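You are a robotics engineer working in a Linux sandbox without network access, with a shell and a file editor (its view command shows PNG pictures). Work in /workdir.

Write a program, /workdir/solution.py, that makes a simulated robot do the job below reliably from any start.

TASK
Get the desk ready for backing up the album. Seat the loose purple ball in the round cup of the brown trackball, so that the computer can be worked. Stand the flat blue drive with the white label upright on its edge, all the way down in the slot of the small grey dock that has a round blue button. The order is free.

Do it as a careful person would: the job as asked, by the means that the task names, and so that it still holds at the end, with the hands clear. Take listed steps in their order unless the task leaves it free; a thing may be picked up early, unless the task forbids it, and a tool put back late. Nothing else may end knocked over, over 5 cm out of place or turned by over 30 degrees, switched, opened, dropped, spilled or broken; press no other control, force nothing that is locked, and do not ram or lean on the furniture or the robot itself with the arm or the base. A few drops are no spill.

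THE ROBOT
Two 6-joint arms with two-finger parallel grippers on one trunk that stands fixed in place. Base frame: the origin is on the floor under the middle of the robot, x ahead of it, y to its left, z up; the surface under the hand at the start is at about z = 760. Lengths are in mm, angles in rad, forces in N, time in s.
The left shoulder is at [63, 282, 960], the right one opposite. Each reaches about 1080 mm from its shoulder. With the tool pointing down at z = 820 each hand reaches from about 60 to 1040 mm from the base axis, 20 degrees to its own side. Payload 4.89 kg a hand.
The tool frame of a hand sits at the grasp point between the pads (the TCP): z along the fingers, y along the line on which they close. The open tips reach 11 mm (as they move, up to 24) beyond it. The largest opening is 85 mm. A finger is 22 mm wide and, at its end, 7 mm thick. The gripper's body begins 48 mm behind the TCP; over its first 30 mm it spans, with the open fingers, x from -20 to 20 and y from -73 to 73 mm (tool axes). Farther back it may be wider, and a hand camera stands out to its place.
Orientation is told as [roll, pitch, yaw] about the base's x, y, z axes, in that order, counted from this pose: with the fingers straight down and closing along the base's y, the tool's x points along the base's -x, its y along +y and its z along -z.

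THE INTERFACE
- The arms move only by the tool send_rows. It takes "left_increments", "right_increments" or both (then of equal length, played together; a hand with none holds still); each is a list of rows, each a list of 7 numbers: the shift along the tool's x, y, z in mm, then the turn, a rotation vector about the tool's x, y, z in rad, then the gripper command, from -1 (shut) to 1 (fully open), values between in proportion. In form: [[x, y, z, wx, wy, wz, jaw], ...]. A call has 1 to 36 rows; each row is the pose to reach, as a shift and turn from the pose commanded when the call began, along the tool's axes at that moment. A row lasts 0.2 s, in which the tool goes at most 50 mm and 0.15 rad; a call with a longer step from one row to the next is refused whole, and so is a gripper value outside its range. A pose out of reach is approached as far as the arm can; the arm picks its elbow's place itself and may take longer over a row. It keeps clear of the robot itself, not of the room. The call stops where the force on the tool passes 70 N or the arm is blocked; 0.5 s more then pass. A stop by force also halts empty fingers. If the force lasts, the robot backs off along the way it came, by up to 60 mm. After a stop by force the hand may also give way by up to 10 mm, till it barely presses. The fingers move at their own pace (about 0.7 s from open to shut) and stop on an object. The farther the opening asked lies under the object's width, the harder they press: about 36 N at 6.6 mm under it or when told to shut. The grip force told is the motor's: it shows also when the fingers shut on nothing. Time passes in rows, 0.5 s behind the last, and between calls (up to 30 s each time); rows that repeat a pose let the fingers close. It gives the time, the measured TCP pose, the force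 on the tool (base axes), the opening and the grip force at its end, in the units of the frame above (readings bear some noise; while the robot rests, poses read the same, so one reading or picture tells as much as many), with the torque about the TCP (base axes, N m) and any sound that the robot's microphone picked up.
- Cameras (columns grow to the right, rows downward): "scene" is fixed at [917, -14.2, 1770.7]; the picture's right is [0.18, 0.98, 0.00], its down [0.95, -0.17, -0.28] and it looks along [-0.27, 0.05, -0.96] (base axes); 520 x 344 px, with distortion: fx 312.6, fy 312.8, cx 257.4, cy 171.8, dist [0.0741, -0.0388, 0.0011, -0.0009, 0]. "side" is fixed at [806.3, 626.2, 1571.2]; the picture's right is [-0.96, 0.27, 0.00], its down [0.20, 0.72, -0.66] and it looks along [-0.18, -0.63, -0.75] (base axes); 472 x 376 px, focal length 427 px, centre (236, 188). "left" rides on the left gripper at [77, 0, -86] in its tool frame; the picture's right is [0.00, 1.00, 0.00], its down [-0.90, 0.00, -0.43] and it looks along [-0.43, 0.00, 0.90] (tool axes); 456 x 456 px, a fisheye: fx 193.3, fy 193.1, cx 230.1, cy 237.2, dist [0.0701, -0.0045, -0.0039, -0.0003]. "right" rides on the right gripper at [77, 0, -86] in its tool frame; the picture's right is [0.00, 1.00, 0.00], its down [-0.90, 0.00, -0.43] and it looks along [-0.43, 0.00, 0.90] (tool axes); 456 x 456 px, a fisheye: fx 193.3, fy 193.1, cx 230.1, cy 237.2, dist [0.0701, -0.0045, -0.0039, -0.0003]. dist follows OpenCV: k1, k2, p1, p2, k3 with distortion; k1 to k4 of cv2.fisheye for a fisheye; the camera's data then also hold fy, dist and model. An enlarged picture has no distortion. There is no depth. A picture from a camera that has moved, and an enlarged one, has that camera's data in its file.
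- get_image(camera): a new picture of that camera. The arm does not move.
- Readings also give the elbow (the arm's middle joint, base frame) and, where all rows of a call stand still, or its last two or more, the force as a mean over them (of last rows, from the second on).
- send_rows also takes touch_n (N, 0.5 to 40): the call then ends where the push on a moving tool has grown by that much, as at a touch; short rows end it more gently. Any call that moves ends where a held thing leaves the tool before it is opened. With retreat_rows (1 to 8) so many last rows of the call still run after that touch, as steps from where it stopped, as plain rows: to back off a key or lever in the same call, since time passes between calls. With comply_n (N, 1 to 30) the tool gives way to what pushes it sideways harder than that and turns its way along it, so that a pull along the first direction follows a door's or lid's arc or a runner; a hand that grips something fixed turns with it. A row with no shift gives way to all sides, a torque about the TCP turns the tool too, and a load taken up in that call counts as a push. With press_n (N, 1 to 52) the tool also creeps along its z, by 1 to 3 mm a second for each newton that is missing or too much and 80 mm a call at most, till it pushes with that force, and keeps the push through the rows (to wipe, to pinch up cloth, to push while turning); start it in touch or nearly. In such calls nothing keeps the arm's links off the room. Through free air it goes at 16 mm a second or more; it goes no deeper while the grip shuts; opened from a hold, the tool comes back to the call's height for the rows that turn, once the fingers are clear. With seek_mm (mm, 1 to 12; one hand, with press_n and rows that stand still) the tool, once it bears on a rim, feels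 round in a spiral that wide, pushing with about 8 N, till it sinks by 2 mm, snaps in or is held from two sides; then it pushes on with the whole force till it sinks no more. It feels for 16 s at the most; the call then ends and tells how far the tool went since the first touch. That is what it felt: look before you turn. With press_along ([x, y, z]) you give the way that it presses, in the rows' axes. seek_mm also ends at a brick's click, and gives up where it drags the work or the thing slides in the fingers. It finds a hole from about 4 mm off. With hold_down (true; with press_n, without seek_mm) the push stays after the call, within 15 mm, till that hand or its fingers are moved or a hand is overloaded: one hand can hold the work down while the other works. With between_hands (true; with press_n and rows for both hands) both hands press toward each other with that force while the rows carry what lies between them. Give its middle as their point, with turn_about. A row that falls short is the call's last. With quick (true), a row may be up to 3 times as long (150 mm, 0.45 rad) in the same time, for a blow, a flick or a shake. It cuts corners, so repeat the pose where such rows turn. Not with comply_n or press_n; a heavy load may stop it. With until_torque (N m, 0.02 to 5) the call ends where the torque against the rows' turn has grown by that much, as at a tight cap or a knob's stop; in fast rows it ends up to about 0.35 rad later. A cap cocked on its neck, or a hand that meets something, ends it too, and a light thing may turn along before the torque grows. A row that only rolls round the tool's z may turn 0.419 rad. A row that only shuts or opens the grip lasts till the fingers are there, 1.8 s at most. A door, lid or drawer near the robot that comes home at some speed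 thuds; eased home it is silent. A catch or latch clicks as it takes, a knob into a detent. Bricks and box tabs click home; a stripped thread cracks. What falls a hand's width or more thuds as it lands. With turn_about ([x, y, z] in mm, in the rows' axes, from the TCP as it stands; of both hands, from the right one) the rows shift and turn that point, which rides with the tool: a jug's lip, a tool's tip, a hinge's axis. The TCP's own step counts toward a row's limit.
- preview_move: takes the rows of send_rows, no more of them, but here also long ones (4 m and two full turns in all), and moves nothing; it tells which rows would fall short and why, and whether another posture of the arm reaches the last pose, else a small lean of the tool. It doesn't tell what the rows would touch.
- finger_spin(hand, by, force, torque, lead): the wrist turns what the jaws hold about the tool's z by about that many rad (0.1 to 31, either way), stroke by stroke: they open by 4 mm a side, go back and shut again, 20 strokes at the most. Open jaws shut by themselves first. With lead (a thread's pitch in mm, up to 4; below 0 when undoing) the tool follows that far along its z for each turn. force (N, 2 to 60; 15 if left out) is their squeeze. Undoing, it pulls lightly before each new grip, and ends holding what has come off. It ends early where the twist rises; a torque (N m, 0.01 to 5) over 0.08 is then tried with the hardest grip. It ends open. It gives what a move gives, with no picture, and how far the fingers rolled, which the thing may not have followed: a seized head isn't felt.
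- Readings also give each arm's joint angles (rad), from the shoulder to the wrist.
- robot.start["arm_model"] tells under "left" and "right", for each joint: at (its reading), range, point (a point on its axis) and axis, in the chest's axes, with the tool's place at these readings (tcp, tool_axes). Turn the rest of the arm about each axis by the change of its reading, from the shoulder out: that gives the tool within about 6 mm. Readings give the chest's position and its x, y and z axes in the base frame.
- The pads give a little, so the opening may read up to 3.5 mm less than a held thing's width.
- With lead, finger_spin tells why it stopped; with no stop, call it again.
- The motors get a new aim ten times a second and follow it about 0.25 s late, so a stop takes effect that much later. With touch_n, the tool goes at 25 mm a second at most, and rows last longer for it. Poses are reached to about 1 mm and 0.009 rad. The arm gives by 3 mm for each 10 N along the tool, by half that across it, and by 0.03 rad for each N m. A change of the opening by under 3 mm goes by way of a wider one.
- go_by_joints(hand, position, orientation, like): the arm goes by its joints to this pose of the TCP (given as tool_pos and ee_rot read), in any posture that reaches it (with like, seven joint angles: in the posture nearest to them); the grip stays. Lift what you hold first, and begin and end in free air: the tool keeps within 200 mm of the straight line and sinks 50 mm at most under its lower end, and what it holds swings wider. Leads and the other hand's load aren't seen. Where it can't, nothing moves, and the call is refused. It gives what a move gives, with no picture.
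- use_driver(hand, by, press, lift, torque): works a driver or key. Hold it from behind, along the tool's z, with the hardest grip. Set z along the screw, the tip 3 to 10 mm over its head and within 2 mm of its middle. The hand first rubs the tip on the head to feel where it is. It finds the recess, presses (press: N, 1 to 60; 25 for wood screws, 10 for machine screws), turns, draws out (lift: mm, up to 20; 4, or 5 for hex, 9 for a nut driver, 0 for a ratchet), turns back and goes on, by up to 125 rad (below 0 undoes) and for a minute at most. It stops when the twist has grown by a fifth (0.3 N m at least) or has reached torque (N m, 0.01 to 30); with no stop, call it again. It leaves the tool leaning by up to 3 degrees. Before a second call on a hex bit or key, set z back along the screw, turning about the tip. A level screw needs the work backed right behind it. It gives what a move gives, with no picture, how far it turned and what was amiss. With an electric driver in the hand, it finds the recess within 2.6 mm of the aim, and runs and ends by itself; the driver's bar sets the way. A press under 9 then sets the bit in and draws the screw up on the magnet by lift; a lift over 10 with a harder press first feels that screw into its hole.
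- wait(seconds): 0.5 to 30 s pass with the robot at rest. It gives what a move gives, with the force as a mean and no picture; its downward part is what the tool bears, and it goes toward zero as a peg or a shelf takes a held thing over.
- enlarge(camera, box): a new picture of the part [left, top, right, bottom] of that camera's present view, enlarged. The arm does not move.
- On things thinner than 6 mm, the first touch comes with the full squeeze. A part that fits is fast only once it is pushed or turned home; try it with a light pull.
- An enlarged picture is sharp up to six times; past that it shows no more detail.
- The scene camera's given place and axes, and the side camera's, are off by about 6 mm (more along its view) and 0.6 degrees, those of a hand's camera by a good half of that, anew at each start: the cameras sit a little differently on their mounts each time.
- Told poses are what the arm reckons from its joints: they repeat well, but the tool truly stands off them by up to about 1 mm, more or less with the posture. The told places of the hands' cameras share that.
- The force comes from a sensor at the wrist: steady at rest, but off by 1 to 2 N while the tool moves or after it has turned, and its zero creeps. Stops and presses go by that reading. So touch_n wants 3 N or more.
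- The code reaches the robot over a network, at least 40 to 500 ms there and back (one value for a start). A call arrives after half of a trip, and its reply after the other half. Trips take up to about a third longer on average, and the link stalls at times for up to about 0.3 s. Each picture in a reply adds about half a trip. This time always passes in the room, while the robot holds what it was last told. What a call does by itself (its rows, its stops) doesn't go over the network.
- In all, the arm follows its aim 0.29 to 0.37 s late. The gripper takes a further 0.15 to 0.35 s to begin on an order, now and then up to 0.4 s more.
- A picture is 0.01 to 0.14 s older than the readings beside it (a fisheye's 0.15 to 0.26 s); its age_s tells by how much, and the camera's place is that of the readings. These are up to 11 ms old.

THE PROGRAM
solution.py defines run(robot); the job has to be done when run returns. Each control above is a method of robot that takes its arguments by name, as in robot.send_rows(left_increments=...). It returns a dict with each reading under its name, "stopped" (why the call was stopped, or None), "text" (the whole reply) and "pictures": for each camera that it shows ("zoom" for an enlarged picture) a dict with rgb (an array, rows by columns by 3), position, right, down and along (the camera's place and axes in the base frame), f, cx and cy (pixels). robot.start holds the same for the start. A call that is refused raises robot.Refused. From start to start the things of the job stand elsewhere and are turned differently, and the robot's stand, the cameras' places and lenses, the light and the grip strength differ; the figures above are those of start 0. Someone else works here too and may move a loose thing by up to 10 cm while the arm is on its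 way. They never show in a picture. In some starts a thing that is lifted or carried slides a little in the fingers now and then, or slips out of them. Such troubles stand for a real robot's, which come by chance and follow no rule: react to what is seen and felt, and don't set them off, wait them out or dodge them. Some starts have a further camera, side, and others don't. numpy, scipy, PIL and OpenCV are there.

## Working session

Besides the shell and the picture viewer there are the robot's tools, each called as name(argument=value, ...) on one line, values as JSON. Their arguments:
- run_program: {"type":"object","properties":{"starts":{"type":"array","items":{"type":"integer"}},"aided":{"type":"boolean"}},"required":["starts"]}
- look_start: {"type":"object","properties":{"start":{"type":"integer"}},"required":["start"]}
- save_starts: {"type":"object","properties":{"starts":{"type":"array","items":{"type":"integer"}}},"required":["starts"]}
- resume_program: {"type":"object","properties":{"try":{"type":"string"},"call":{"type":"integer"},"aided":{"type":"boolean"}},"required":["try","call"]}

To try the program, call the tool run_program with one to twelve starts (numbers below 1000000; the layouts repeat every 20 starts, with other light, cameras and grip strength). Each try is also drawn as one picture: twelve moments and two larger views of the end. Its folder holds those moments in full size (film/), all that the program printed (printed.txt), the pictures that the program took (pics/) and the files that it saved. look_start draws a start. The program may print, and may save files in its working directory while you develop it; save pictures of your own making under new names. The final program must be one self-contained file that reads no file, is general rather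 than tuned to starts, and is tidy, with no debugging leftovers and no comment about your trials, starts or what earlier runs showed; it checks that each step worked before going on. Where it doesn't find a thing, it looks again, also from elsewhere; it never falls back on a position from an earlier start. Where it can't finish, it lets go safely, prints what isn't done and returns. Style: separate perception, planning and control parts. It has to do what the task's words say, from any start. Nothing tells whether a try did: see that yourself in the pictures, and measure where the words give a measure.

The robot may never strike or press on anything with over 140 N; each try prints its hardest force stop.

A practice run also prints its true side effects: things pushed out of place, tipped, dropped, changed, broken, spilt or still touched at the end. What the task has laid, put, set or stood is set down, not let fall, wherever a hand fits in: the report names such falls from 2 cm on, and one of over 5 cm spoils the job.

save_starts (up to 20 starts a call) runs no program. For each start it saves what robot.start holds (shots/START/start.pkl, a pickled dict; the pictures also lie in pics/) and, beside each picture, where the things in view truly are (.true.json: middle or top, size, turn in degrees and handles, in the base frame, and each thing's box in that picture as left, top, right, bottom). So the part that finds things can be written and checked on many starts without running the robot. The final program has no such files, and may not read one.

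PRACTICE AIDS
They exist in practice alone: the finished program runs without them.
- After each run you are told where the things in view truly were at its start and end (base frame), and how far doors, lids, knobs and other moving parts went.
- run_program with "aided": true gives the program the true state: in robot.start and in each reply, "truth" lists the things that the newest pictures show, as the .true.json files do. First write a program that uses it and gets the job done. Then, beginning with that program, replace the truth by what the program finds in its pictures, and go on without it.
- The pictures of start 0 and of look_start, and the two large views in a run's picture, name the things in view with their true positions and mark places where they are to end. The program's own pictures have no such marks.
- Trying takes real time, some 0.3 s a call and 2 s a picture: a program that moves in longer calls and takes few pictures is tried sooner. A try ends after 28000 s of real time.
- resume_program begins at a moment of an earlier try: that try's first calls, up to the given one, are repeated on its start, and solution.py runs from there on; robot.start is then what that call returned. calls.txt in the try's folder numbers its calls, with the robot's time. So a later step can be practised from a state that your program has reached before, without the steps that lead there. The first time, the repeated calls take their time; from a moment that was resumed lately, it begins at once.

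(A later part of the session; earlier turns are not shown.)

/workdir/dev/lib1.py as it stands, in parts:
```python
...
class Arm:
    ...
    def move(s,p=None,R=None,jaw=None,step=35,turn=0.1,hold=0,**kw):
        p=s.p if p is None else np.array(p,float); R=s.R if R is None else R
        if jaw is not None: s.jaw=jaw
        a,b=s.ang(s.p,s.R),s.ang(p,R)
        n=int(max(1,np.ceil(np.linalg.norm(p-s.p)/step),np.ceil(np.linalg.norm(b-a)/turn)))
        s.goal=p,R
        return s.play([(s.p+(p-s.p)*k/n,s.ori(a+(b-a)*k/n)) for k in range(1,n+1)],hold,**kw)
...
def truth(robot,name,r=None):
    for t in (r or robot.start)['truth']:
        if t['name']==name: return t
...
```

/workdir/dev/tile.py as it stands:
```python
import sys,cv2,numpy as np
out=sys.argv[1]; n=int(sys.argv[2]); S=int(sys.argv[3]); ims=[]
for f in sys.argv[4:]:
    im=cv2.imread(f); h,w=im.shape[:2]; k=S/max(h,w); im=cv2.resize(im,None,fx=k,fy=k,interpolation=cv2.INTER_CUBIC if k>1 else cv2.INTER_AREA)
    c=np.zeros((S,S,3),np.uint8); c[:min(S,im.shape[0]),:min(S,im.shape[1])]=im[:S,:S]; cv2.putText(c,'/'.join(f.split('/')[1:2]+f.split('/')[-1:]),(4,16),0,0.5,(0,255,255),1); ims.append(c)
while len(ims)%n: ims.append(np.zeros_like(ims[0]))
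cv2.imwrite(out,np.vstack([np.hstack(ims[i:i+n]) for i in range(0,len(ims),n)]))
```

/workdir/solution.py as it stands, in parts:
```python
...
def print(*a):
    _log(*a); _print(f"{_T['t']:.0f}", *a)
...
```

run_program(starts=[3,4,5,6,7,8,9,10], aided=true)

```text
start 3: the program ran to its end; ended at 246 s after 104 calls; force stops 0; side effects: none; picture: runs/007_start3/film.png
truly, at the start (base frame, mm): trackball ball middle [502.0, 273.0, 787.0], turned -114.0 degrees; trackball cup top [803.0, 305.0, 768.0], turned -90.0 degrees; backup drive middle [972.0, 19.0, 765.0], turned 100.0 degrees; drive dock bay top [816.0, -160.0, 773.0], turned -90.0 degrees; cassette lid middle [552.0, -172.0, 815.0], turned to 0.3 degrees (shut 0.0, open 100.0); tape eject key middle [501.0, -224.0, 815.0], turned to -0.0 degrees (shut 0.0, open 12.0); tape play key middle [458.0, -172.0, 810.0], slid to -0.0 (shut 0.0, open 3.0); tape stop key middle [458.0, -216.0, 810.0], slid to -0.0 (shut 0.0, open 3.0); tape rewind key middle [458.0, -128.0, 810.0], slid to -0.0 (shut 0.0, open 3.0); cassette player middle [562.0, -172.0, 787.0], turned -90.0 degrees; menu click button middle [760.0, 271.0, 776.0], slid to -0.0 (shut 0.0, open 1.0); main click button middle [757.0, 333.0, 776.0], slid to -0.0 (shut 0.0, open 1.0); copy button middle [774.0, -132.0, 808.0], slid to -0.0 (shut 0.0, open 2.0); cassette middle [490.0, 20.0, 766.0], turned -83.0 degrees; cassette middle [610.0, 10.0, 766.0], turned -102.0 degrees; trackball middle [798.0, 302.0, 776.0], turned -88.0 degrees
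truly, at the end (base frame, mm): trackball ball middle [803.0, 306.0, 795.0], turned -111.0 degrees; trackball cup top [803.0, 305.0, 768.0], turned -90.0 degrees; backup drive middle [817.0, -160.0, 823.0], turned -91.0 degrees; drive dock bay top [816.0, -160.0, 773.0], turned -90.0 degrees; tape stop key middle [458.0, -216.0, 810.0], slid to -0.0 (shut 0.0, open 3.0); tape eject key middle [501.0, -224.0, 815.0], turned to -0.0 degrees (shut 0.0, open 12.0); tape play key middle [458.0, -172.0, 810.0], slid to -0.0 (shut 0.0, open 3.0); tape rewind key middle [458.0, -128.0, 810.0], slid to -0.0 (shut 0.0, open 3.0); cassette lid middle [552.0, -172.0, 815.0], turned to 0.3 degrees (shut 0.0, open 100.0); cassette player middle [562.0, -172.0, 787.0], turned -90.0 degrees; cassette middle [490.0, 20.0, 766.0], turned -83.0 degrees
truly, parts that move: cassette lid turns from 0 (shut) to 100 (open) degrees: 0.3 at the start, 0.3 to 0.3 on the way, 0.3 at the end; tape eject key turns from 0 (shut) to 12 (open) degrees: -0 at the start, -0 to -0 on the way, -0 at the end; tape play key slides from 0 (shut) to 3 (open) mm: -0 at the start, -0 to -0 on the way, -0 at the end; tape stop key slides from 0 (shut) to 3 (open) mm: -0 at the start, -0 to -0 on the way, -0 at the end; tape rewind key slides from 0 (shut) to 3 (open) mm: -0 at the start, -0 to -0 on the way, -0 at the end; menu click button slides from 0 (shut) to 1 (open) mm: -0 at the start, -0 to -0 on the way, -0 at the end; main click button slides from 0 (shut) to 1 (open) mm: -0 at the start, -0 to -0 on the way, -0 at the end; copy button slides from 0 (shut) to 2 (open) mm: -0 at the start, -0 to -0 on the way, -0 at the end
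solution.py:557: RuntimeWarning: overflow encountered in multiply
  return self.CELL * cv2.distanceTransform((~marks).astype(np.uint8), cv2.DIST_L2, 5)
153 Setback: something is in the fingers' way to the drive.
246 Done: the ball and the drive are seated.

start 4: the program ran to its end; ended at 496 s after 210 calls; force stops 0; side effects: none; picture: runs/007_start4/film.png
truly, at the start (base frame, mm): trackball ball middle [506.0, 328.0, 787.0], turned -120.0 degrees; trackball cup top [853.0, 255.0, 768.0], turned -90.0 degrees; backup drive middle [875.0, -29.0, 765.0], turned 88.0 degrees; drive dock bay top [866.0, -210.0, 773.0], turned -90.0 degrees; tape rewind key middle [508.0, -178.0, 810.0], slid to -0.0 (shut 0.0, open 3.0); cassette lid middle [602.0, -222.0, 815.0], turned to 0.3 degrees (shut 0.0, open 100.0); tape play key middle [508.0, -222.0, 810.0], slid to -0.0 (shut 0.0, open 3.0); tape eject key middle [551.0, -274.0, 815.0], turned to -0.0 degrees (shut 0.0, open 12.0); tape stop key middle [508.0, -266.0, 810.0], slid to -0.0 (shut 0.0, open 3.0); cassette player middle [612.0, -222.0, 787.0], turned -90.0 degrees; cassette middle [540.0, -30.0, 766.0], turned -83.0 degrees; cassette middle [660.0, -40.0, 766.0], turned -102.0 degrees; main click button middle [807.0, 283.0, 776.0], slid to -0.0 (shut 0.0, open 1.0); keypad full-stop key middle [838.0, 531.0, 767.0], slid to -0.0 (shut 0.0, open 1.0); menu click button middle [810.0, 221.0, 776.0], slid to -0.0 (shut 0.0, open 1.0); keypad zero key middle [838.0, 558.0, 767.0], slid to -0.0 (shut 0.0, open 1.0)
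truly, at the end (base frame, mm): trackball ball middle [853.0, 255.0, 795.0], turned -125.0 degrees; trackball cup top [853.0, 255.0, 768.0], turned -90.0 degrees; backup drive middle [867.0, -212.0, 823.0], turned -90.0 degrees; drive dock bay top [866.0, -210.0, 773.0], turned -90.0 degrees; tape stop key middle [508.0, -266.0, 810.0], slid to -0.0 (shut 0.0, open 3.0); tape play key middle [508.0, -222.0, 810.0], slid to -0.0 (shut 0.0, open 3.0); tape eject key middle [551.0, -274.0, 815.0], turned to -0.0 degrees (shut 0.0, open 12.0); tape rewind key middle [508.0, -178.0, 810.0], slid to -0.0 (shut 0.0, open 3.0); cassette lid middle [602.0, -222.0, 815.0], turned to 0.3 degrees (shut 0.0, open 100.0); cassette player middle [612.0, -222.0, 787.0], turned -90.0 degrees; cassette middle [540.0, -30.0, 766.0], turned -83.0 degrees
truly, parts that move: tape rewind key slides from 0 (shut) to 3 (open) mm: -0 at the start, -0 to -0 on the way, -0 at the end; cassette lid turns from 0 (shut) to 100 (open) degrees: 0.3 at the start, 0.3 to 0.3 on the way, 0.3 at the end; tape play key slides from 0 (shut) to 3 (open) mm: -0 at the start, -0 to -0 on the way, -0 at the end; tape eject key turns from 0 (shut) to 12 (open) degrees: -0 at the start, -0 to -0 on the way, -0 at the end; tape stop key slides from 0 (shut) to 3 (open) mm: -0 at the start, -0 to -0 on the way, -0 at the end; main click button slides from 0 (shut) to 1 (open) mm: -0 at the start, -0 to -0 on the way, -0 at the end; keypad full-stop key slides from 0 (shut) to 1 (open) mm: -0 at the start, -0 to -0 on the way, -0 at the end; menu click button slides from 0 (shut) to 1 (open) mm: -0 at the start, -0 to -0 on the way, -0 at the end
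solution.py:557: RuntimeWarning: overflow encountered in multiply
  return self.CELL * cv2.distanceTransform((~marks).astype(np.uint8), cv2.DIST_L2, 5)
194 Setback: what the right hand held has slipped out.
248 Setback: the fingers shut to 0 mm instead of 70 mm.
305 Setback: what the right hand held has slipped out.
357 Setback: what the right hand held has slipped out.
410 Setback: what the right hand held has slipped out.
496 Done: the ball and the drive are seated.

start 5: the program ran to its end; ended at 234 s after 99 calls; force stops 0; side effects: none; picture: runs/007_start5/film.png
truly, at the start (base frame, mm): trackball ball middle [695.0, 421.0, 787.0], turned 11.0 degrees; trackball cup top [803.0, 255.0, 768.0], turned -90.0 degrees; backup drive middle [965.0, -66.0, 765.0], turned -31.0 degrees; drive dock bay top [816.0, -210.0, 773.0], turned -90.0 degrees; cassette lid middle [552.0, -222.0, 815.0], turned to 0.3 degrees (shut 0.0, open 100.0); cassette player middle [562.0, -222.0, 787.0], turned -90.0 degrees; tape eject key middle [501.0, -274.0, 815.0], turned to -0.0 degrees (shut 0.0, open 12.0); tape rewind key middle [458.0, -178.0, 810.0], slid to -0.0 (shut 0.0, open 3.0); tape play key middle [458.0, -222.0, 810.0], slid to -0.0 (shut 0.0, open 3.0); tape stop key middle [458.0, -266.0, 810.0], slid to -0.0 (shut 0.0, open 3.0); copy button middle [774.0, -182.0, 808.0], slid to -0.0 (shut 0.0, open 2.0); main click button middle [757.0, 283.0, 776.0], slid to -0.0 (shut 0.0, open 1.0); cassette middle [610.0, -40.0, 766.0], turned -102.0 degrees; menu click button middle [760.0, 221.0, 776.0], slid to -0.0 (shut 0.0, open 1.0); cassette middle [490.0, -30.0, 766.0], turned -83.0 degrees; drive dock middle [800.0, -210.0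, 783.0], turned -90.0 degrees
truly, at the end (base frame, mm): trackball ball middle [803.0, 255.0, 795.0], turned -5.0 degrees; trackball cup top [803.0, 255.0, 768.0], turned -90.0 degrees; backup drive middle [817.0, -210.0, 823.0], turned -90.0 degrees; drive dock bay top [816.0, -210.0, 773.0], turned -90.0 degrees; tape stop key middle [458.0, -266.0, 810.0], slid to -0.0 (shut 0.0, open 3.0); tape play key middle [458.0, -222.0, 810.0], slid to -0.0 (shut 0.0, open 3.0); tape eject key middle [501.0, -274.0, 815.0], turned to -0.0 degrees (shut 0.0, open 12.0); tape rewind key middle [458.0, -178.0, 810.0], slid to -0.0 (shut 0.0, open 3.0); cassette lid middle [552.0, -222.0, 815.0], turned to 0.3 degrees (shut 0.0, open 100.0); cassette player middle [562.0, -222.0, 787.0], turned -90.0 degrees; cassette middle [490.0, -30.0, 766.0], turned -83.0 degrees; cassette middle [610.0, -40.0, 766.0], turned -102.0 degrees
truly, parts that move: cassette lid turns from 0 (shut) to 100 (open) degrees: 0.3 at the start, 0.3 to 0.3 on the way, 0.3 at the end; tape eject key turns from 0 (shut) to 12 (open) degrees: -0 at the start, -0 to -0 on the way, -0 at the end; tape rewind key slides from 0 (shut) to 3 (open) mm: -0 at the start, -0 to -0 on the way, -0 at the end; tape play key slides from 0 (shut) to 3 (open) mm: -0 at the start, -0 to -0 on the way, -0 at the end; tape stop key slides from 0 (shut) to 3 (open) mm: -0 at the start, -0 to -0 on the way, -0 at the end; copy button slides from 0 (shut) to 2 (open) mm: -0 at the start, -0 to -0 on the way, -0 at the end; main click button slides from 0 (shut) to 1 (open) mm: -0 at the start, -0 to -0 on the way, -0 at the end; menu click button slides from 0 (shut) to 1 (open) mm: -0 at the start, -0 to -0 on the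 way, -0 at the end
solution.py:557: RuntimeWarning: overflow encountered in multiply
  return self.CELL * cv2.distanceTransform((~marks).astype(np.uint8), cv2.DIST_L2, 5)
234 Done: the ball and the drive are seated.

start 6: the program ran to its end; ended at 233 s after 102 calls; force stops 0; side effects: none; picture: runs/007_start6/film.png
truly, at the start (base frame, mm): trackball ball middle [514.0, 287.0, 787.0], turned -150.0 degrees; trackball cup top [803.0, 305.0, 768.0], turned -90.0 degrees; backup drive middle [793.0, 23.0, 765.0], turned 72.0 degrees; drive dock bay top [816.0, -160.0, 773.0], turned -90.0 degrees; cassette lid middle [552.0, -172.0, 815.0], turned to 0.3 degrees (shut 0.0, open 100.0); tape eject key middle [501.0, -224.0, 815.0], turned to -0.0 degrees (shut 0.0, open 12.0); cassette player middle [562.0, -172.0, 787.0], turned -90.0 degrees; tape stop key middle [458.0, -216.0, 810.0], slid to -0.0 (shut 0.0, open 3.0); copy button middle [774.0, -132.0, 808.0], slid to -0.0 (shut 0.0, open 2.0); tape play key middle [458.0, -172.0, 810.0], slid to -0.0 (shut 0.0, open 3.0); keypad enter key middle [788.0, 562.0, 767.0], slid to -0.0 (shut 0.0, open 1.0); main click button middle [757.0, 333.0, 776.0], slid to -0.0 (shut 0.0, open 1.0); keypad full-stop key middle [788.0, 581.0, 767.0], slid to -0.0 (shut 0.0, open 1.0); tape rewind key middle [458.0, -128.0, 810.0], slid to -0.0 (shut 0.0, open 3.0); keypad tab key middle [807.0, 563.0, 767.0], slid to -0.0 (shut 0.0, open 1.0); keypad three key middle [806.0, 581.0, 767.0], slid to -0.0 (shut 0.0, open 1.0)
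truly, at the end (base frame, mm): trackball ball middle [803.0, 305.0, 795.0], turned -150.0 degrees; trackball cup top [803.0, 305.0, 768.0], turned -90.0 degrees; backup drive middle [817.0, -160.0, 823.0], turned -90.0 degrees; drive dock bay top [816.0, -160.0, 773.0], turned -90.0 degrees; tape stop key middle [458.0, -216.0, 810.0], slid to -0.0 (shut 0.0, open 3.0); tape eject key middle [501.0, -224.0, 815.0], turned to -0.0 degrees (shut 0.0, open 12.0); tape play key middle [458.0, -172.0, 810.0], slid to -0.0 (shut 0.0, open 3.0); tape rewind key middle [458.0, -128.0, 810.0], slid to -0.0 (shut 0.0, open 3.0); cassette lid middle [552.0, -172.0, 815.0], turned to 0.3 degrees (shut 0.0, open 100.0); cassette player middle [562.0, -172.0, 787.0], turned -90.0 degrees; cassette middle [490.0, 20.0, 766.0], turned -83.0 degrees
truly, parts that move: cassette lid turns from 0 (shut) to 100 (open) degrees: 0.3 at the start, 0.3 to 0.3 on the way, 0.3 at the end; tape eject key turns from 0 (shut) to 12 (open) degrees: -0 at the start, -0 to -0 on the way, -0 at the end; tape stop key slides from 0 (shut) to 3 (open) mm: -0 at the start, -0 to -0 on the way, -0 at the end; copy button slides from 0 (shut) to 2 (open) mm: -0 at the start, -0 to -0 on the way, -0 at the end; tape play key slides from 0 (shut) to 3 (open) mm: -0 at the start, -0 to -0 on the way, -0 at the end; keypad enter key slides from 0 (shut) to 1 (open) mm: -0 at the start, -0 to -0 on the way, -0 at the end; main click button slides from 0 (shut) to 1 (open) mm: -0 at the start, -0 to -0 on the way, -0 at the end; keypad full-stop key slides from 0 (shut) to 1 (open) mm: -0 at the start, -0 to -0 on the way, -0 at the end
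solution.py:557: RuntimeWarning: overflow encountered in multiply
  return self.CELL * cv2.distanceTransform((~marks).astype(np.uint8), cv2.DIST_L2, 5)
233 Done: the ball and the drive are seated.

start 7: the program ran to its end; ended at 330 s after 140 calls; force stops 0; side effects: none; picture: runs/007_start7/film.png
truly, at the start (base frame, mm): trackball ball middle [492.0, 279.0, 787.0], turned 121.0 degrees; trackball cup top [853.0, 305.0, 768.0], turned -90.0 degrees; backup drive middle [821.0, -3.0, 765.0], turned -8.0 degrees; drive dock bay top [866.0, -160.0, 773.0], turned -90.0 degrees; tape play key middle [508.0, -172.0, 810.0], slid to -0.0 (shut 0.0, open 3.0); tape eject key middle [551.0, -224.0, 815.0], turned to -0.0 degrees (shut 0.0, open 12.0); tape rewind key middle [508.0, -128.0, 810.0], slid to -0.0 (shut 0.0, open 3.0); cassette lid middle [602.0, -172.0, 815.0], turned to 0.3 degrees (shut 0.0, open 100.0); tape stop key middle [508.0, -216.0, 810.0], slid to -0.0 (shut 0.0, open 3.0); cassette player middle [612.0, -172.0, 787.0], turned -90.0 degrees; cassette middle [540.0, 20.0, 766.0], turned -83.0 degrees; cassette middle [660.0, 10.0, 766.0], turned -102.0 degrees; main click button middle [807.0, 333.0, 776.0], slid to -0.0 (shut 0.0, open 1.0); keypad enter key middle [838.0, 562.0, 767.0], slid to -0.0 (shut 0.0, open 1.0); copy button middle [824.0, -132.0, 808.0], slid to -0.0 (shut 0.0, open 2.0); keypad full-stop key middle [838.0, 581.0, 767.0], slid to -0.0 (shut 0.0, open 1.0)
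truly, at the end (base frame, mm): trackball ball middle [853.0, 305.0, 795.0], turned 124.0 degrees; trackball cup top [853.0, 305.0, 768.0], turned -90.0 degrees; backup drive middle [866.0, -160.0, 823.0], turned -90.0 degrees; drive dock bay top [866.0, -160.0, 773.0], turned -90.0 degrees; tape stop key middle [508.0, -216.0, 810.0], slid to -0.0 (shut 0.0, open 3.0); tape play key middle [508.0, -172.0, 810.0], slid to -0.0 (shut 0.0, open 3.0); tape eject key middle [551.0, -224.0, 815.0], turned to -0.0 degrees (shut 0.0, open 12.0); tape rewind key middle [508.0, -128.0, 810.0], slid to -0.0 (shut 0.0, open 3.0); cassette lid middle [602.0, -172.0, 815.0], turned to 0.3 degrees (shut 0.0, open 100.0); cassette player middle [612.0, -172.0, 787.0], turned -90.0 degrees; cassette middle [540.0, 20.0, 766.0], turned -83.0 degrees
truly, parts that move: tape play key slides from 0 (shut) to 3 (open) mm: -0 at the start, -0 to -0 on the way, -0 at the end; tape eject key turns from 0 (shut) to 12 (open) degrees: -0 at the start, -0 to -0 on the way, -0 at the end; tape rewind key slides from 0 (shut) to 3 (open) mm: -0 at the start, -0 to -0 on the way, -0 at the end; cassette lid turns from 0 (shut) to 100 (open) degrees: 0.3 at the start, 0.3 to 0.3 on the way, 0.3 at the end; tape stop key slides from 0 (shut) to 3 (open) mm: -0 at the start, -0 to -0 on the way, -0 at the end; main click button slides from 0 (shut) to 1 (open) mm: -0 at the start, -0 to -0 on the way, -0 at the end; keypad enter key slides from 0 (shut) to 1 (open) mm: -0 at the start, -0 to -0 on the way, -0 at the end; copy button slides from 0 (shut) to 2 (open) mm: -0 at the start, -0 to -0 on the way, -0 at the end
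solution.py:557: RuntimeWarning: overflow encountered in multiply
  return self.CELL * cv2.distanceTransform((~marks).astype(np.uint8), cv2.DIST_L2, 5)
193 Setback: something is in the fingers' way to the drive.
330 Done: the ball and the drive are seated.

start 8: the program ran to its end; ended at 685 s after 250 calls; force stops 0; side effects: none; picture: runs/007_start8/film.png
truly, at the start (base frame, mm): trackball ball middle [487.0, 203.0, 787.0], turned -30.0 degrees; trackball cup top [803.0, 255.0, 768.0], turned -90.0 degrees; backup drive middle [835.0, 67.0, 765.0], turned 5.0 degrees; drive dock bay top [816.0, -210.0, 773.0], turned -90.0 degrees; cassette lid middle [552.0, -222.0, 815.0], turned to 0.3 degrees (shut 0.0, open 100.0); tape rewind key middle [458.0, -178.0, 810.0], slid to -0.0 (shut 0.0, open 3.0); tape play key middle [458.0, -222.0, 810.0], slid to -0.0 (shut 0.0, open 3.0); tape eject key middle [501.0, -274.0, 815.0], turned to -0.0 degrees (shut 0.0, open 12.0); cassette player middle [562.0, -222.0, 787.0], turned -90.0 degrees; tape stop key middle [458.0, -266.0, 810.0], slid to -0.0 (shut 0.0, open 3.0); cassette middle [610.0, -40.0, 766.0], turned -102.0 degrees; cassette middle [490.0, -30.0, 766.0], turned -83.0 degrees; copy button middle [774.0, -182.0, 808.0], slid to -0.0 (shut 0.0, open 2.0); main click button middle [757.0, 283.0, 776.0], slid to -0.0 (shut 0.0, open 1.0); menu click button middle [760.0, 221.0, 776.0], slid to -0.0 (shut 0.0, open 1.0); drive dock middle [800.0, -210.0, 783.0], turned -90.0 degrees
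truly, at the end (base frame, mm): trackball ball middle [803.0, 255.0, 795.0], turned -22.0 degrees; trackball cup top [803.0, 255.0, 768.0], turned -90.0 degrees; backup drive middle [1010.0, -46.0, 765.0], turned 143.0 degrees; drive dock bay top [816.0, -210.0, 773.0], turned -90.0 degrees; tape stop key middle [458.0, -266.0, 810.0], slid to -0.0 (shut 0.0, open 3.0); tape play key middle [458.0, -222.0, 810.0], slid to -0.0 (shut 0.0, open 3.0); tape eject key middle [501.0, -274.0, 815.0], turned to -0.0 degrees (shut 0.0, open 12.0); tape rewind key middle [458.0, -178.0, 810.0], slid to -0.0 (shut 0.0, open 3.0); cassette lid middle [552.0, -222.0, 815.0], turned to 0.3 degrees (shut 0.0, open 100.0); cassette player middle [562.0, -222.0, 787.0], turned -90.0 degrees; cassette middle [490.0, -30.0, 766.0], turned -83.0 degrees; cassette middle [610.0, -40.0, 766.0], turned -102.0 degrees
truly, parts that move: cassette lid turns from 0 (shut) to 100 (open) degrees: 0.3 at the start, 0.3 to 0.3 on the way, 0.3 at the end; tape rewind key slides from 0 (shut) to 3 (open) mm: -0 at the start, -0 to -0 on the way, -0 at the end; tape play key slides from 0 (shut) to 3 (open) mm: -0 at the start, -0 to -0 on the way, -0 at the end; tape eject key turns from 0 (shut) to 12 (open) degrees: -0 at the start, -0 to -0 on the way, -0 at the end; tape stop key slides from 0 (shut) to 3 (open) mm: -0 at the start, -0 to -0 on the way, -0 at the end; copy button slides from 0 (shut) to 2 (open) mm: -0 at the start, -0 to -0 on the way, -0 at the end; main click button slides from 0 (shut) to 1 (open) mm: -0 at the start, -0 to -0 on the way, -0 at the end; menu click button slides from 0 (shut) to 1 (open) mm: -0 at the start, -0 to -0 on the way, -0 at the end
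solution.py:557: RuntimeWarning: overflow encountered in multiply
  return self.CELL * cv2.distanceTransform((~marks).astype(np.uint8), cv2.DIST_L2, 5)
216 Setback: what the right hand held has slipped out.
308 Setback: the right hand didn't get there (None).
398 Setback: the right hand didn't get there (None).
488 Setback: the right hand didn't get there (None).
581 Setback: the right hand didn't get there (None).
671 Setback: the right hand didn't get there (None).
685 Not done: the drive is not standing in the dock's slot

start 9: the program ran to its end; ended at 363 s after 146 calls; force stops 0; side effects: none; picture: runs/007_start9/film.png
truly, at the start (base frame, mm): trackball ball middle [596.0, 125.0, 787.0], turned -59.0 degrees; trackball cup top [803.0, 205.0, 768.0], turned -90.0 degrees; backup drive middle [910.0, -24.0, 765.0], turned 112.0 degrees; drive dock bay top [816.0, -260.0, 773.0], turned -90.0 degrees; cassette lid middle [552.0, -272.0, 815.0], turned to 0.3 degrees (shut 0.0, open 100.0); copy button middle [774.0, -232.0, 808.0], slid to -0.0 (shut 0.0, open 2.0); cassette player middle [562.0, -272.0, 787.0], turned -90.0 degrees; tape eject key middle [501.0, -324.0, 815.0], turned to -0.0 degrees (shut 0.0, open 12.0); drive dock middle [800.0, -260.0, 783.0], turned -90.0 degrees; main click button middle [757.0, 233.0, 776.0], slid to -0.0 (shut 0.0, open 1.0); tape rewind key middle [458.0, -228.0, 810.0], slid to -0.0 (shut 0.0, open 3.0); tape play key middle [458.0, -272.0, 810.0], slid to -0.0 (shut 0.0, open 3.0); tape stop key middle [458.0, -316.0, 810.0], slid to -0.0 (shut 0.0, open 3.0); cassette middle [610.0, -90.0, 766.0], turned -102.0 degrees; menu click button middle [760.0, 171.0, 776.0], slid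 to -0.0 (shut 0.0, open 1.0); trackpad click plate middle [836.0, 365.0, 768.0], slid to -0.0 (shut 0.0, open 1.0)
truly, at the end (base frame, mm): trackball ball middle [803.0, 205.0, 795.0], turned -50.0 degrees; trackball cup top [803.0, 205.0, 768.0], turned -90.0 degrees; backup drive middle [817.0, -261.0, 823.0], turned -90.0 degrees; drive dock bay top [816.0, -260.0, 773.0], turned -90.0 degrees; tape play key middle [458.0, -272.0, 810.0], slid to -0.0 (shut 0.0, open 3.0); tape stop key middle [458.0, -316.0, 810.0], slid to -0.0 (shut 0.0, open 3.0); tape rewind key middle [458.0, -228.0, 810.0], slid to -0.0 (shut 0.0, open 3.0); tape eject key middle [501.0, -324.0, 815.0], turned to -0.0 degrees (shut 0.0, open 12.0); cassette lid middle [552.0, -272.0, 815.0], turned to 0.3 degrees (shut 0.0, open 100.0); cassette player middle [562.0, -272.0, 787.0], turned -90.0 degrees; cassette middle [490.0, -80.0, 766.0], turned -83.0 degrees; cassette middle [610.0, -90.0, 766.0], turned -102.0 degrees
truly, parts that move: cassette lid turns from 0 (shut) to 100 (open) degrees: 0.3 at the start, 0.3 to 0.3 on the way, 0.3 at the end; copy button slides from 0 (shut) to 2 (open) mm: -0 at the start, -0 to -0 on the way, -0 at the end; tape eject key turns from 0 (shut) to 12 (open) degrees: -0 at the start, -0 to -0 on the way, -0 at the end; main click button slides from 0 (shut) to 1 (open) mm: -0 at the start, -0 to -0 on the way, -0 at the end; tape rewind key slides from 0 (shut) to 3 (open) mm: -0 at the start, -0 to -0 on the way, -0 at the end; tape play key slides from 0 (shut) to 3 (open) mm: -0 at the start, -0 to -0 on the way, -0 at the end; tape stop key slides from 0 (shut) to 3 (open) mm: -0 at the start, -0 to -0 on the way, -0 at the end; menu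 click button slides from 0 (shut) to 1 (open) mm: -0 at the start, -0 to -0 on the way, -0 at the end
solution.py:557: RuntimeWarning: overflow encountered in multiply
  return self.CELL * cv2.distanceTransform((~marks).astype(np.uint8), cv2.DIST_L2, 5)
152 Setback: the fingers shut to 0 mm instead of 70 mm.
211 Setback: the drive can't be made out in the fingers.
363 Done: the ball and the drive are seated.

start 10: the program ran to its end; ended at 300 s after 104 calls; force stops 0; side effects: none; picture: runs/007_start10/film.png
truly, at the start (base frame, mm): trackball ball middle [567.0, 365.0, 787.0], turned -12.0 degrees; trackball cup top [903.0, 305.0, 768.0], turned -90.0 degrees; backup drive middle [986.0, 65.0, 765.0], turned -94.0 degrees; drive dock bay top [916.0, -160.0, 773.0], turned -90.0 degrees; tape play key middle [558.0, -172.0, 810.0], slid to -0.0 (shut 0.0, open 3.0); tape rewind key middle [558.0, -128.0, 810.0], slid to -0.0 (shut 0.0, open 3.0); tape stop key middle [558.0, -216.0, 810.0], slid to -0.0 (shut 0.0, open 3.0); tape eject key middle [601.0, -224.0, 815.0], turned to -0.0 degrees (shut 0.0, open 12.0); cassette lid middle [652.0, -172.0, 815.0], turned to 0.3 degrees (shut 0.0, open 100.0); cassette player middle [662.0, -172.0, 787.0], turned -90.0 degrees; cassette middle [590.0, 20.0, 766.0], turned -83.0 degrees; cassette middle [710.0, 10.0, 766.0], turned -102.0 degrees; copy button middle [874.0, -132.0, 808.0], slid to -0.0 (shut 0.0, open 2.0); drive dock middle [900.0, -160.0, 783.0], turned -90.0 degrees; main click button middle [857.0, 333.0, 776.0], slid to -0.0 (shut 0.0, open 1.0); menu click button middle [860.0, 271.0, 776.0], slid to -0.0 (shut 0.0, open 1.0)
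truly, at the end (base frame, mm): trackball ball middle [903.0, 305.0, 795.0], turned -21.0 degrees; trackball cup top [903.0, 305.0, 768.0], turned -90.0 degrees; backup drive middle [986.0, 65.0, 765.0], turned -94.0 degrees; drive dock bay top [916.0, -160.0, 773.0], turned -90.0 degrees; tape stop key middle [558.0, -216.0, 810.0], slid to -0.0 (shut 0.0, open 3.0); tape play key middle [558.0, -172.0, 810.0], slid to -0.0 (shut 0.0, open 3.0); tape eject key middle [601.0, -224.0, 815.0], turned to -0.0 degrees (shut 0.0, open 12.0); tape rewind key middle [558.0, -128.0, 810.0], slid to -0.0 (shut 0.0, open 3.0); cassette lid middle [652.0, -172.0, 815.0], turned to 0.3 degrees (shut 0.0, open 100.0); cassette player middle [662.0, -172.0, 787.0], turned -90.0 degrees
truly, parts that move: tape play key slides from 0 (shut) to 3 (open) mm: -0 at the start, -0 to -0 on the way, -0 at the end; tape rewind key slides from 0 (shut) to 3 (open) mm: -0 at the start, -0 to -0 on the way, -0 at the end; tape stop key slides from 0 (shut) to 3 (open) mm: -0 at the start, -0 to -0 on the way, -0 at the end; tape eject key turns from 0 (shut) to 12 (open) degrees: -0 at the start, -0 to -0 on the way, -0 at the end; cassette lid turns from 0 (shut) to 100 (open) degrees: 0.3 at the start, 0.3 to 0.3 on the way, 0.3 at the end; copy button slides from 0 (shut) to 2 (open) mm: -0 at the start, -0 to -0 on the way, -0 at the end; main click button slides from 0 (shut) to 1 (open) mm: -0 at the start, -0 to -0 on the way, -0 at the end; menu click button slides from 0 (shut) to 1 (open) mm: -0 at the start, -0 to -0 on the way, -0 at the end
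solution.py:557: RuntimeWarning: overflow encountered in multiply
  return self.CELL * cv2.distanceTransform((~marks).astype(np.uint8), cv2.DIST_L2, 5)
150 Setback: the drive lies where no hand can take it.
177 Setback: the drive lies where no hand can take it.
203 Setback: the drive lies where no hand can take it.
230 Setback: the drive lies where no hand can take it.
257 Setback: the drive lies where no hand can take it.
283 Setback: the drive lies where no hand can take it.
300 Not done: the drive is not standing in the dock's slot
```

```bash
cd /workdir; for s in 3 4 7 8 9 10; do echo == $s; grep -E -B0 'Setback| plan |leant|left the|desk touch|^[0-9]+ held [^b]' runs/007_start$s/log.txt | cut -c1-150 | head -32; done; grep -E 'truth|fit drive' runs/007_start9/log.txt | sed -n '14,34p' | cut -c1-130 | sed 's/(. ball[^)]*)//'
```

```text
== 3
126 plan <[972.5  18.5 764.8] yaw 9.9> P(left 25 c1) T(room 12 to <[870.   90.  764.8] yaw 74.2> by 64 lift 20)
--
153 desk touch 9.87
Setback: something is in the fingers' way to the drive.
--
187 plan <[948.9  70.8 764.8] yaw 9.3> P(right 41 c1) None
--
205 desk touch 0.37
--
208 held [ 0.38  0.23  0.47 -0.01 -0.01  0.  ]
--
224 held [0.26 0.03 0.46 0.   0.   0.  ]
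== 4
132 plan <[875.9 -29.7 764.8] yaw -1.8> P(right 15 c1) T(room 12 to <[870.  -30.  764.8] yaw -32.9> by -31 lift 20)
--
152 desk touch -0.49
--
158 held [ 0.23  0.58 -0.19  0.01  0.02 -0.  ]
--
169 plan <[873.8 -29.4 773.5] yaw -32.4> P(right 41 c1) None
--
172 plan <[870.4 -29.3 764.8] yaw -32.8> P(right 45 c1) None
--
183 desk touch -0.27
--
190 held [ 0.26  0.05  0.2   0.   -0.01 -0.  ]
--
   . 194.1 r n8  [842.3 -11.1 919.5] err 0.6 0.007 gap 0.0 f [0.4, 0.1, 0.0] stopped in row 8 (right hand): the held thing left the tool; the commande
Setback: what the right hand held has slipped out.
--
221 plan <[845.1 -20.7 764.8] yaw -36.3> P(right 45 c1) None
--
239 desk touch -0.07
--
Setback: the fingers shut to 0 mm instead of 70 mm.
--
276 plan <[916.9 -85.8 764.8] yaw -36.3> P(right 45 c1) None
--
293 desk touch 0.03
--
300 held [ 0.12 -0.08  0.26  0.01 -0.02 -0.  ]
--
   . 304.6 r n8  [888.4 -65.1 919.8] err 0.3 0.002 gap 0.0 f [0.0, 0.1, -0.6] stopped in row 8 (right hand): the held thing left the tool; the command
Setback: what the right hand held has slipped out.
--
== 7
128 plan <[820.8  -4.1 764.8] yaw -98.4> P(left 0 c1) T(room 12 to <[870.   30.  764.8] yaw -29.3> by 69 lift 20)
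--
148 desk touch -0.11
--
154 held [ 0.9   0.72  2.63 -0.    0.   -0.  ]
--
165 plan <[869.9  29.3 764.8] yaw -28.7> P(right 45 c1) None
--
193 desk touch 9.33
Setback: something is in the fingers' way to the drive.
--
221 plan <[820.6  14.2 764.8] yaw -29.1> P(left 0 c1) T(room 12 to <[840.   90.  764.8] yaw -25.1> by 4 lift 20)
--
244 desk touch 0.09
--
248 held [ 1.2   0.03  3.33  0.    0.   -0.  ]
--
256 plan <[840.2  89.3 764.8] yaw -25.0> P(right 45 c1) None
--
286 desk touch 0.03
--
292 held [ 0.2   0.2   0.49 -0.   -0.01 -0.  ]
--
307 held [ 0.4   0.49  0.47 -0.    0.    0.  ]
== 8
132 plan <[835.2  66.5 764.8] yaw -85.3> P(left 15 c1) T(room 12 to <[900.   60.  764.8] yaw -28.2> by 57 lift 20)
--
156 desk touch 0.71
--
163 held [ 0.84 -0.36  1.98  0.01 -0.   -0.  ]
--
174 plan <[900.5  59.6 764.8] yaw -28.9> P(right 45 c1) None
--
200 desk touch 0.00
--
207 held [ 0.09  0.41 -0.04 -0.   -0.01  0.  ]
--
   . 216.5 r n20  [827.7 -65.4 920.1] err 0.2 0.007 gap 0.0 f [0.0, 2.1, -0.3] stopped in row 20 (right hand): the held thing left the tool; the comma
Setback: what the right hand held has slipped out.
--
Setback: the right hand didn't get there (None).
--
Setback: the right hand didn't get there (None).
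--
Setback: the right hand didn't get there (None).
--
Setback: the right hand didn't get there (None).
--
Setback: the right hand didn't get there (None).
== 9
131 plan <[911.  -23.7 764.8] yaw 22.5> P(right 15 c-1) T(room 5 to <[810.    0.  764.8] yaw 70.3> by 48 lift 20)
--
144 desk touch -0.39
--
Setback: the fingers shut to 0 mm instead of 70 mm.
--
175 plan <[864.2  57.9 764.8] yaw 22.1> P(left 25 c1) T(room 12 to <[810.  -30.  764.8] yaw 68.4> by 46 lift 20)
--
204 desk touch -0.13
--
211 held None
Setback: the drive can't be made out in the fingers.
--
259 plan <[865.1  59.1 764.8] yaw 22.0> P(left 25 c1) T(room 12 to <[810.  -30.  764.8] yaw 68.4> by 46 lift 20)
--
287 desk touch -0.43
--
291 held [-0.06  0.44  1.75 -0.   -0.01  0.  ]
--
302 plan <[810.2 -30.4 764.8] yaw 68.3> P(right 45 c1) None
--
324 desk touch -0.17
--
328 held [ 0.23 -0.24  0.35  0.   -0.01  0.  ]
--
342 held [-0.14 -0.21 -0.11  0.    0.01 -0.  ]
== 10
150 plan <[986.1  66.2 764.8] yaw 175.7> None None
Setback: the drive lies where no hand can take it.
--
177 plan <[986.2  66.3 764.8] yaw 175.7> None None
Setback: the drive lies where no hand can take it.
--
203 plan <[986.2  66.2 764.8] yaw 175.7> None None
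Setback: the drive lies where no hand can take it.
--
230 plan <[986.2  66.2 764.8] yaw 175.7> None None
Setback: the drive lies where no hand can take it.
--
257 plan <[986.2  66.4 764.8] yaw 175.7> None None
Setback: the drive lies where no hand can take it.
--
283 plan <[986.   66.2 764.8] yaw 175.7> None None
Setback: the drive lies where no hand can take it.
131 fit drive 0.82 1.00 <[910.8 -23.7 765.6] yaw 22.5> 0.60
   = truth [, ('drive', [910.0, -24.0, 765.0], 112.0, 0)]
135 fit drive 0.84 1.00 <[910.2 -23.8 765.5] yaw 22.5> 0.41
   = truth [, ('drive', [863.0, 57.0, 765.0], 112.0, 0)]
   = truth [, ('drive', [863.0, 57.0, 765.0], 112.0, 0)]
175 fit drive 0.84 1.00 <[864.1  57.9 765. ] yaw 22.1> 0.78
   = truth [, ('drive', [863.0, 57.0, 765.0], 112.0, 0)]
194 fit drive 0.69 1.00 <[862.8  57.6 766.1] yaw 22.4> 0.72
   = truth [, ('drive', [864.0, 58.0, 765.0], 112.0, 0)]
211 fit drive 0.66 0.80 <[862.1  59.2 770.1] yaw 23.9> 7.23
211 fit drive 0.66 0.80 <[862.1  59.2 770.1] yaw 23.9> 7.23
211 fit drive 0.65 0.79 <[862.1  59.2 770.2] yaw 23.9> 7.28
211 fit drive 0.65 0.73 <[862.1  58.2 773.6] yaw 22.4> 11.80
211 fit drive 0.63 0.79 <[862.1  59.2 770.2] yaw 23.9> 7.28
211 fit drive 0.63 0.73 <[862.1  58.2 773.6] yaw 22.4> 11.81
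   = truth [, ('drive', [864.0, 58.0, 765.0], 112.0, 0)]
   = truth [, ('drive', [864.0, 58.0, 765.0], 112.0, 0)]
259 fit drive 0.85 1.00 <[865.1  59.1 765. ] yaw 22.0> 0.94
   = truth [, ('drive', [864.0, 58.0, 765.0], 112.0, 0)]
278 fit drive 0.68 1.00 <[863.5  58.8 766.5] yaw 22.3> 0.51
   = truth [, ('drive', [864.0, 59.0, 765.0], 112.0, 0)]
```

```bash
cd /workdir && grep -n -B12 -m1 "didn't get" runs/007_start8/log.txt | cut -c1-170; grep -A14 -m1 "^190 held" runs/007_start4/log.txt | cut -c1-150 | head -5; grep -E "^ *[0-9]+" runs/007_start4/calls.txt | sed -n '84,100p' | cut -c1-160; grep -nE ' 2(0[5-9]|1[0-2])\.' runs/007_start9/calls.txt | cut -c1-200; ls runs/007_start9/pics/*.png | xargs -n1 basename | tr '\n' ' '
```

```text
171-295 wide drive 0.63 <[807.5 362.  764.8] yaw -90.0>
172-   . 300.3 r n4  [759.7 322.6 880.5] err 0.9 0.005 gap 85.1 f [-0.1, 3.8, -0.3]  
173-   = truth [(' ball', [803.0, 255.0, 795.0], -22.0, 1), ('drive', [1010.0, -46.0, 765.0], 143.0, 180)]
174-300 fit drive 0.57 0.54 <[803.9 362.2 768.1] yaw -87.4> 2.59
175-300 fit drive 0.55 0.54 <[799.1 355.2 776.8] yaw -90.2> 3.44
176-300 fit drive 0.54 0.37 <[803.1 350.8 777.2] yaw -93.0> 12.51
177-300 fit drive 0.54 0.54 <[799.9 356.2 775.6] yaw -89.8> 2.81
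178-300 fit drive 0.53 0.32 <[801.6 361.2 772.9] yaw -87.6> 8.67
179-300 fit drive 0.53 0.37 <[804.1 351.4 776.1] yaw -93.2> 12.88
180-300 wide drive 0.63 <[807.5 362.  764.8] yaw -90.0>
181-300 candidate drive left 0.58 <[393.  320.  764.8] yaw 0.0>
182-   . 307.6 r n17  [548.4 341.9 891.5] err 141.7 0.244 gap 85.1 f [-0.5, 2.8, -0.4]  
183:Setback: the right hand didn't get there (None).
190 held [ 0.26  0.05  0.2   0.   -0.01 -0.  ]
   . 191.8 r n4  [842.1 -10.8 800.2] err 0.6 0.002 gap 70.0 f [0.3, -0.1, -1.0]  
   . 194.1 r n8  [842.3 -11.1 919.5] err 0.6 0.007 gap 0.0 f [0.4, 0.1, 0.0] stopped in row 8 (right hand): the held thing left the tool; the commande
Setback: what the right hand held has slipped out.
   . 195.1 l n1  [ 400.8  319.3 1060.8] err 0.1 0.000 gap 85.0 f [-0.1, -0.1, 0.3]  
84 189.7 s send_rows
85 189.8 s enlarge
86 191.8 s send_rows
87 194.1 s send_rows
88 195.1 s send_rows
89 196.8 s send_rows
90 201.4 s send_rows
91 205.9 s send_rows
92 206.0 s enlarge
93 208.1 s send_rows
94 212.6 s send_rows
95 212.7 s get_image
96 221.0 s send_rows
97 221.1 s enlarge
98 230.0 s send_rows
99 230.1 s enlarge
100 232.2 s send_rows
82:82 205.1 s send_rows
83:83 206.8 s send_rows
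84:84 208.4 s send_rows
85:85 210.7 s send_rows
86:86 210.8 s enlarge
000_left.png 000_right.png 000_scene.png 000_side.png 004_scene.png 007_zoom.png 009_zoom.png 012_zoom.png 017_zoom.png 021_scene.png 023_zoom.png 026_zoom.png 037_zoom.png 046_zoom.png 050_scene.png 053_zoom.png 055_zoom.png 058_zoom.png 062_zoom.png 067_scene.png 070_zoom.png 072_zoom.png 088_zoom.png 092_scene.png 094_zoom.png 101_zoom.png 112_zoom.png 126_zoom.png 129_scene.png 131_zoom.png 137_zoom.png 145_zoom.png 152_zoom.png 157_zoom.png 162_zoom.png 168_zoom.png 177_zoom.png 
```

View /workdir/runs/007_start8/film.png

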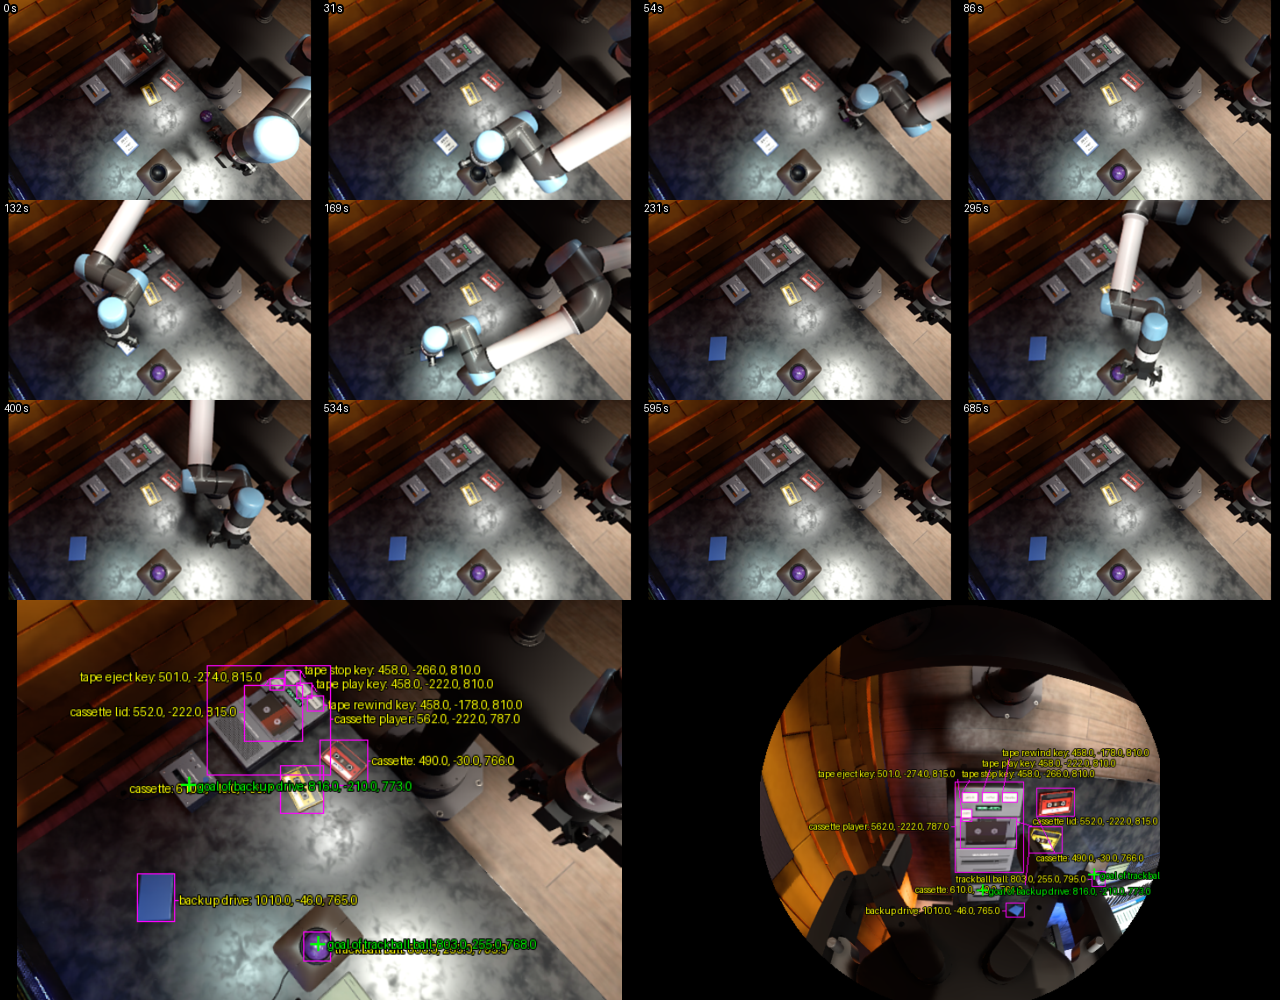

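```bash
cd /workdir && cat > dev/e4.py <<'EOF'
def run(robot):
    R=Arm(robot,'right') if 'right_tool_pos' in robot.start else None
    R.jaw=-1
    def st(tag):
        r=robot.enlarge(camera='right',box=[140,130,320,400]); t=truth(robot,'backup drive',r)
        print(tag,r['time'],R.p,R.gap,R.ff,R.f,t['centre'],t['tilt'],t['foot_top_z'])
    st('start')
    for k in range(8):
        R.move(R.p+[0,0,15],step=8); st(k)
EOF
cat dev/lib1.py dev/e4.py > solution.py; python3 dev/tile.py dev/t.png 3 420 runs/007_start9/pics/088_zoom.png runs/007_start9/pics/1{01,12}_zoom.png
```

```text
(no output)
```

resume_program(try="runs/007_start4", call=84, aided=true)

```text
start 4: the program crashed; ended at 190 s after 1 calls; force stops 0; side effects: drive is still touched; picture: runs/008_start4/film.png
truly, at the start (base frame, mm): trackball ball middle [506.0, 328.0, 787.0], turned -120.0 degrees; trackball cup top [853.0, 255.0, 768.0], turned -90.0 degrees; backup drive middle [875.0, -29.0, 765.0], turned 88.0 degrees; drive dock bay top [866.0, -210.0, 773.0], turned -90.0 degrees; tape rewind key middle [508.0, -178.0, 810.0], slid to -0.0 (shut 0.0, open 3.0); cassette lid middle [602.0, -222.0, 815.0], turned to 0.3 degrees (shut 0.0, open 100.0); tape play key middle [508.0, -222.0, 810.0], slid to -0.0 (shut 0.0, open 3.0); tape eject key middle [551.0, -274.0, 815.0], turned to -0.0 degrees (shut 0.0, open 12.0); tape stop key middle [508.0, -266.0, 810.0], slid to -0.0 (shut 0.0, open 3.0); cassette player middle [612.0, -222.0, 787.0], turned -90.0 degrees; cassette middle [540.0, -30.0, 766.0], turned -83.0 degrees; cassette middle [660.0, -40.0, 766.0], turned -102.0 degrees; main click button middle [807.0, 283.0, 776.0], slid to -0.0 (shut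 0.0, open 1.0); keypad full-stop key middle [838.0, 531.0, 767.0], slid to -0.0 (shut 0.0, open 1.0); menu click button middle [810.0, 221.0, 776.0], slid to -0.0 (shut 0.0, open 1.0); keypad zero key middle [838.0, 558.0, 767.0], slid to -0.0 (shut 0.0, open 1.0)
truly, at the end (base frame, mm): trackball ball middle [853.0, 255.0, 795.0], turned -125.0 degrees; trackball cup top [853.0, 255.0, 768.0], turned -90.0 degrees; backup drive middle [870.0, -29.0, 765.0], turned 57.0 degrees; drive dock bay top [866.0, -210.0, 773.0], turned -90.0 degrees; copy button middle [824.0, -182.0, 808.0], slid to -0.0 (shut 0.0, open 2.0); cassette middle [660.0, -40.0, 766.0], turned -102.0 degrees; drive dock middle [850.0, -210.0, 783.0], turned -90.0 degrees; menu click button middle [810.0, 221.0, 776.0], slid to -0.0 (shut 0.0, open 1.0); dock lead middle [945.0, -247.0, 767.0]; trackball middle [848.0, 252.0, 776.0], turned -88.0 degrees; player lead middle [853.0, -297.0, 766.0]; main click button middle [807.0, 283.0, 776.0], slid to -0.0 (shut 0.0, open 1.0); cassette middle [540.0, -30.0, 766.0], turned -83.0 degrees; cassette player middle [612.0, -222.0, 787.0], turned -90.0 degrees; cassette lid middle [602.0, -222.0, 815.0], turned to 0.3 degrees (shut 0.0, open 100.0); tape rewind key middle [508.0, -178.0, 810.0], slid to -0.0 (shut 0.0, open 3.0)
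truly, parts that move: tape rewind key slides from 0 (shut) to 3 (open) mm: -0 at the start, -0 to -0 on the way, -0 at the end; cassette lid turns from 0 (shut) to 100 (open) degrees: 0.3 at the start, 0.3 to 0.3 on the way, 0.3 at the end; tape play key slides from 0 (shut) to 3 (open) mm: -0 at the start, -0 to -0 on the way, -0 at the end; tape eject key turns from 0 (shut) to 12 (open) degrees: -0 at the start, -0 to -0 on the way, -0 at the end; tape stop key slides from 0 (shut) to 3 (open) mm: -0 at the start, -0 to -0 on the way, -0 at the end; main click button slides from 0 (shut) to 1 (open) mm: -0 at the start, -0 to -0 on the way, -0 at the end; keypad full-stop key slides from 0 (shut) to 1 (open) mm: -0 at the start, -0 to -0 on the way, -0 at the end; menu click button slides from 0 (shut) to 1 (open) mm: -0 at the start, -0 to -0 on the way, -0 at the end
Traceback (most recent call last):
  File "solution.py", line 67, in run
    st('start')
    ~~^^^^^^^^^
  File "solution.py", line 66, in st
    print(tag,r['time'],R.p,R.gap,R.ff,R.f,t['centre'],t['tilt'],t['foot_top_z'])
              ~^^^^^^^^
KeyError: 'time'
```

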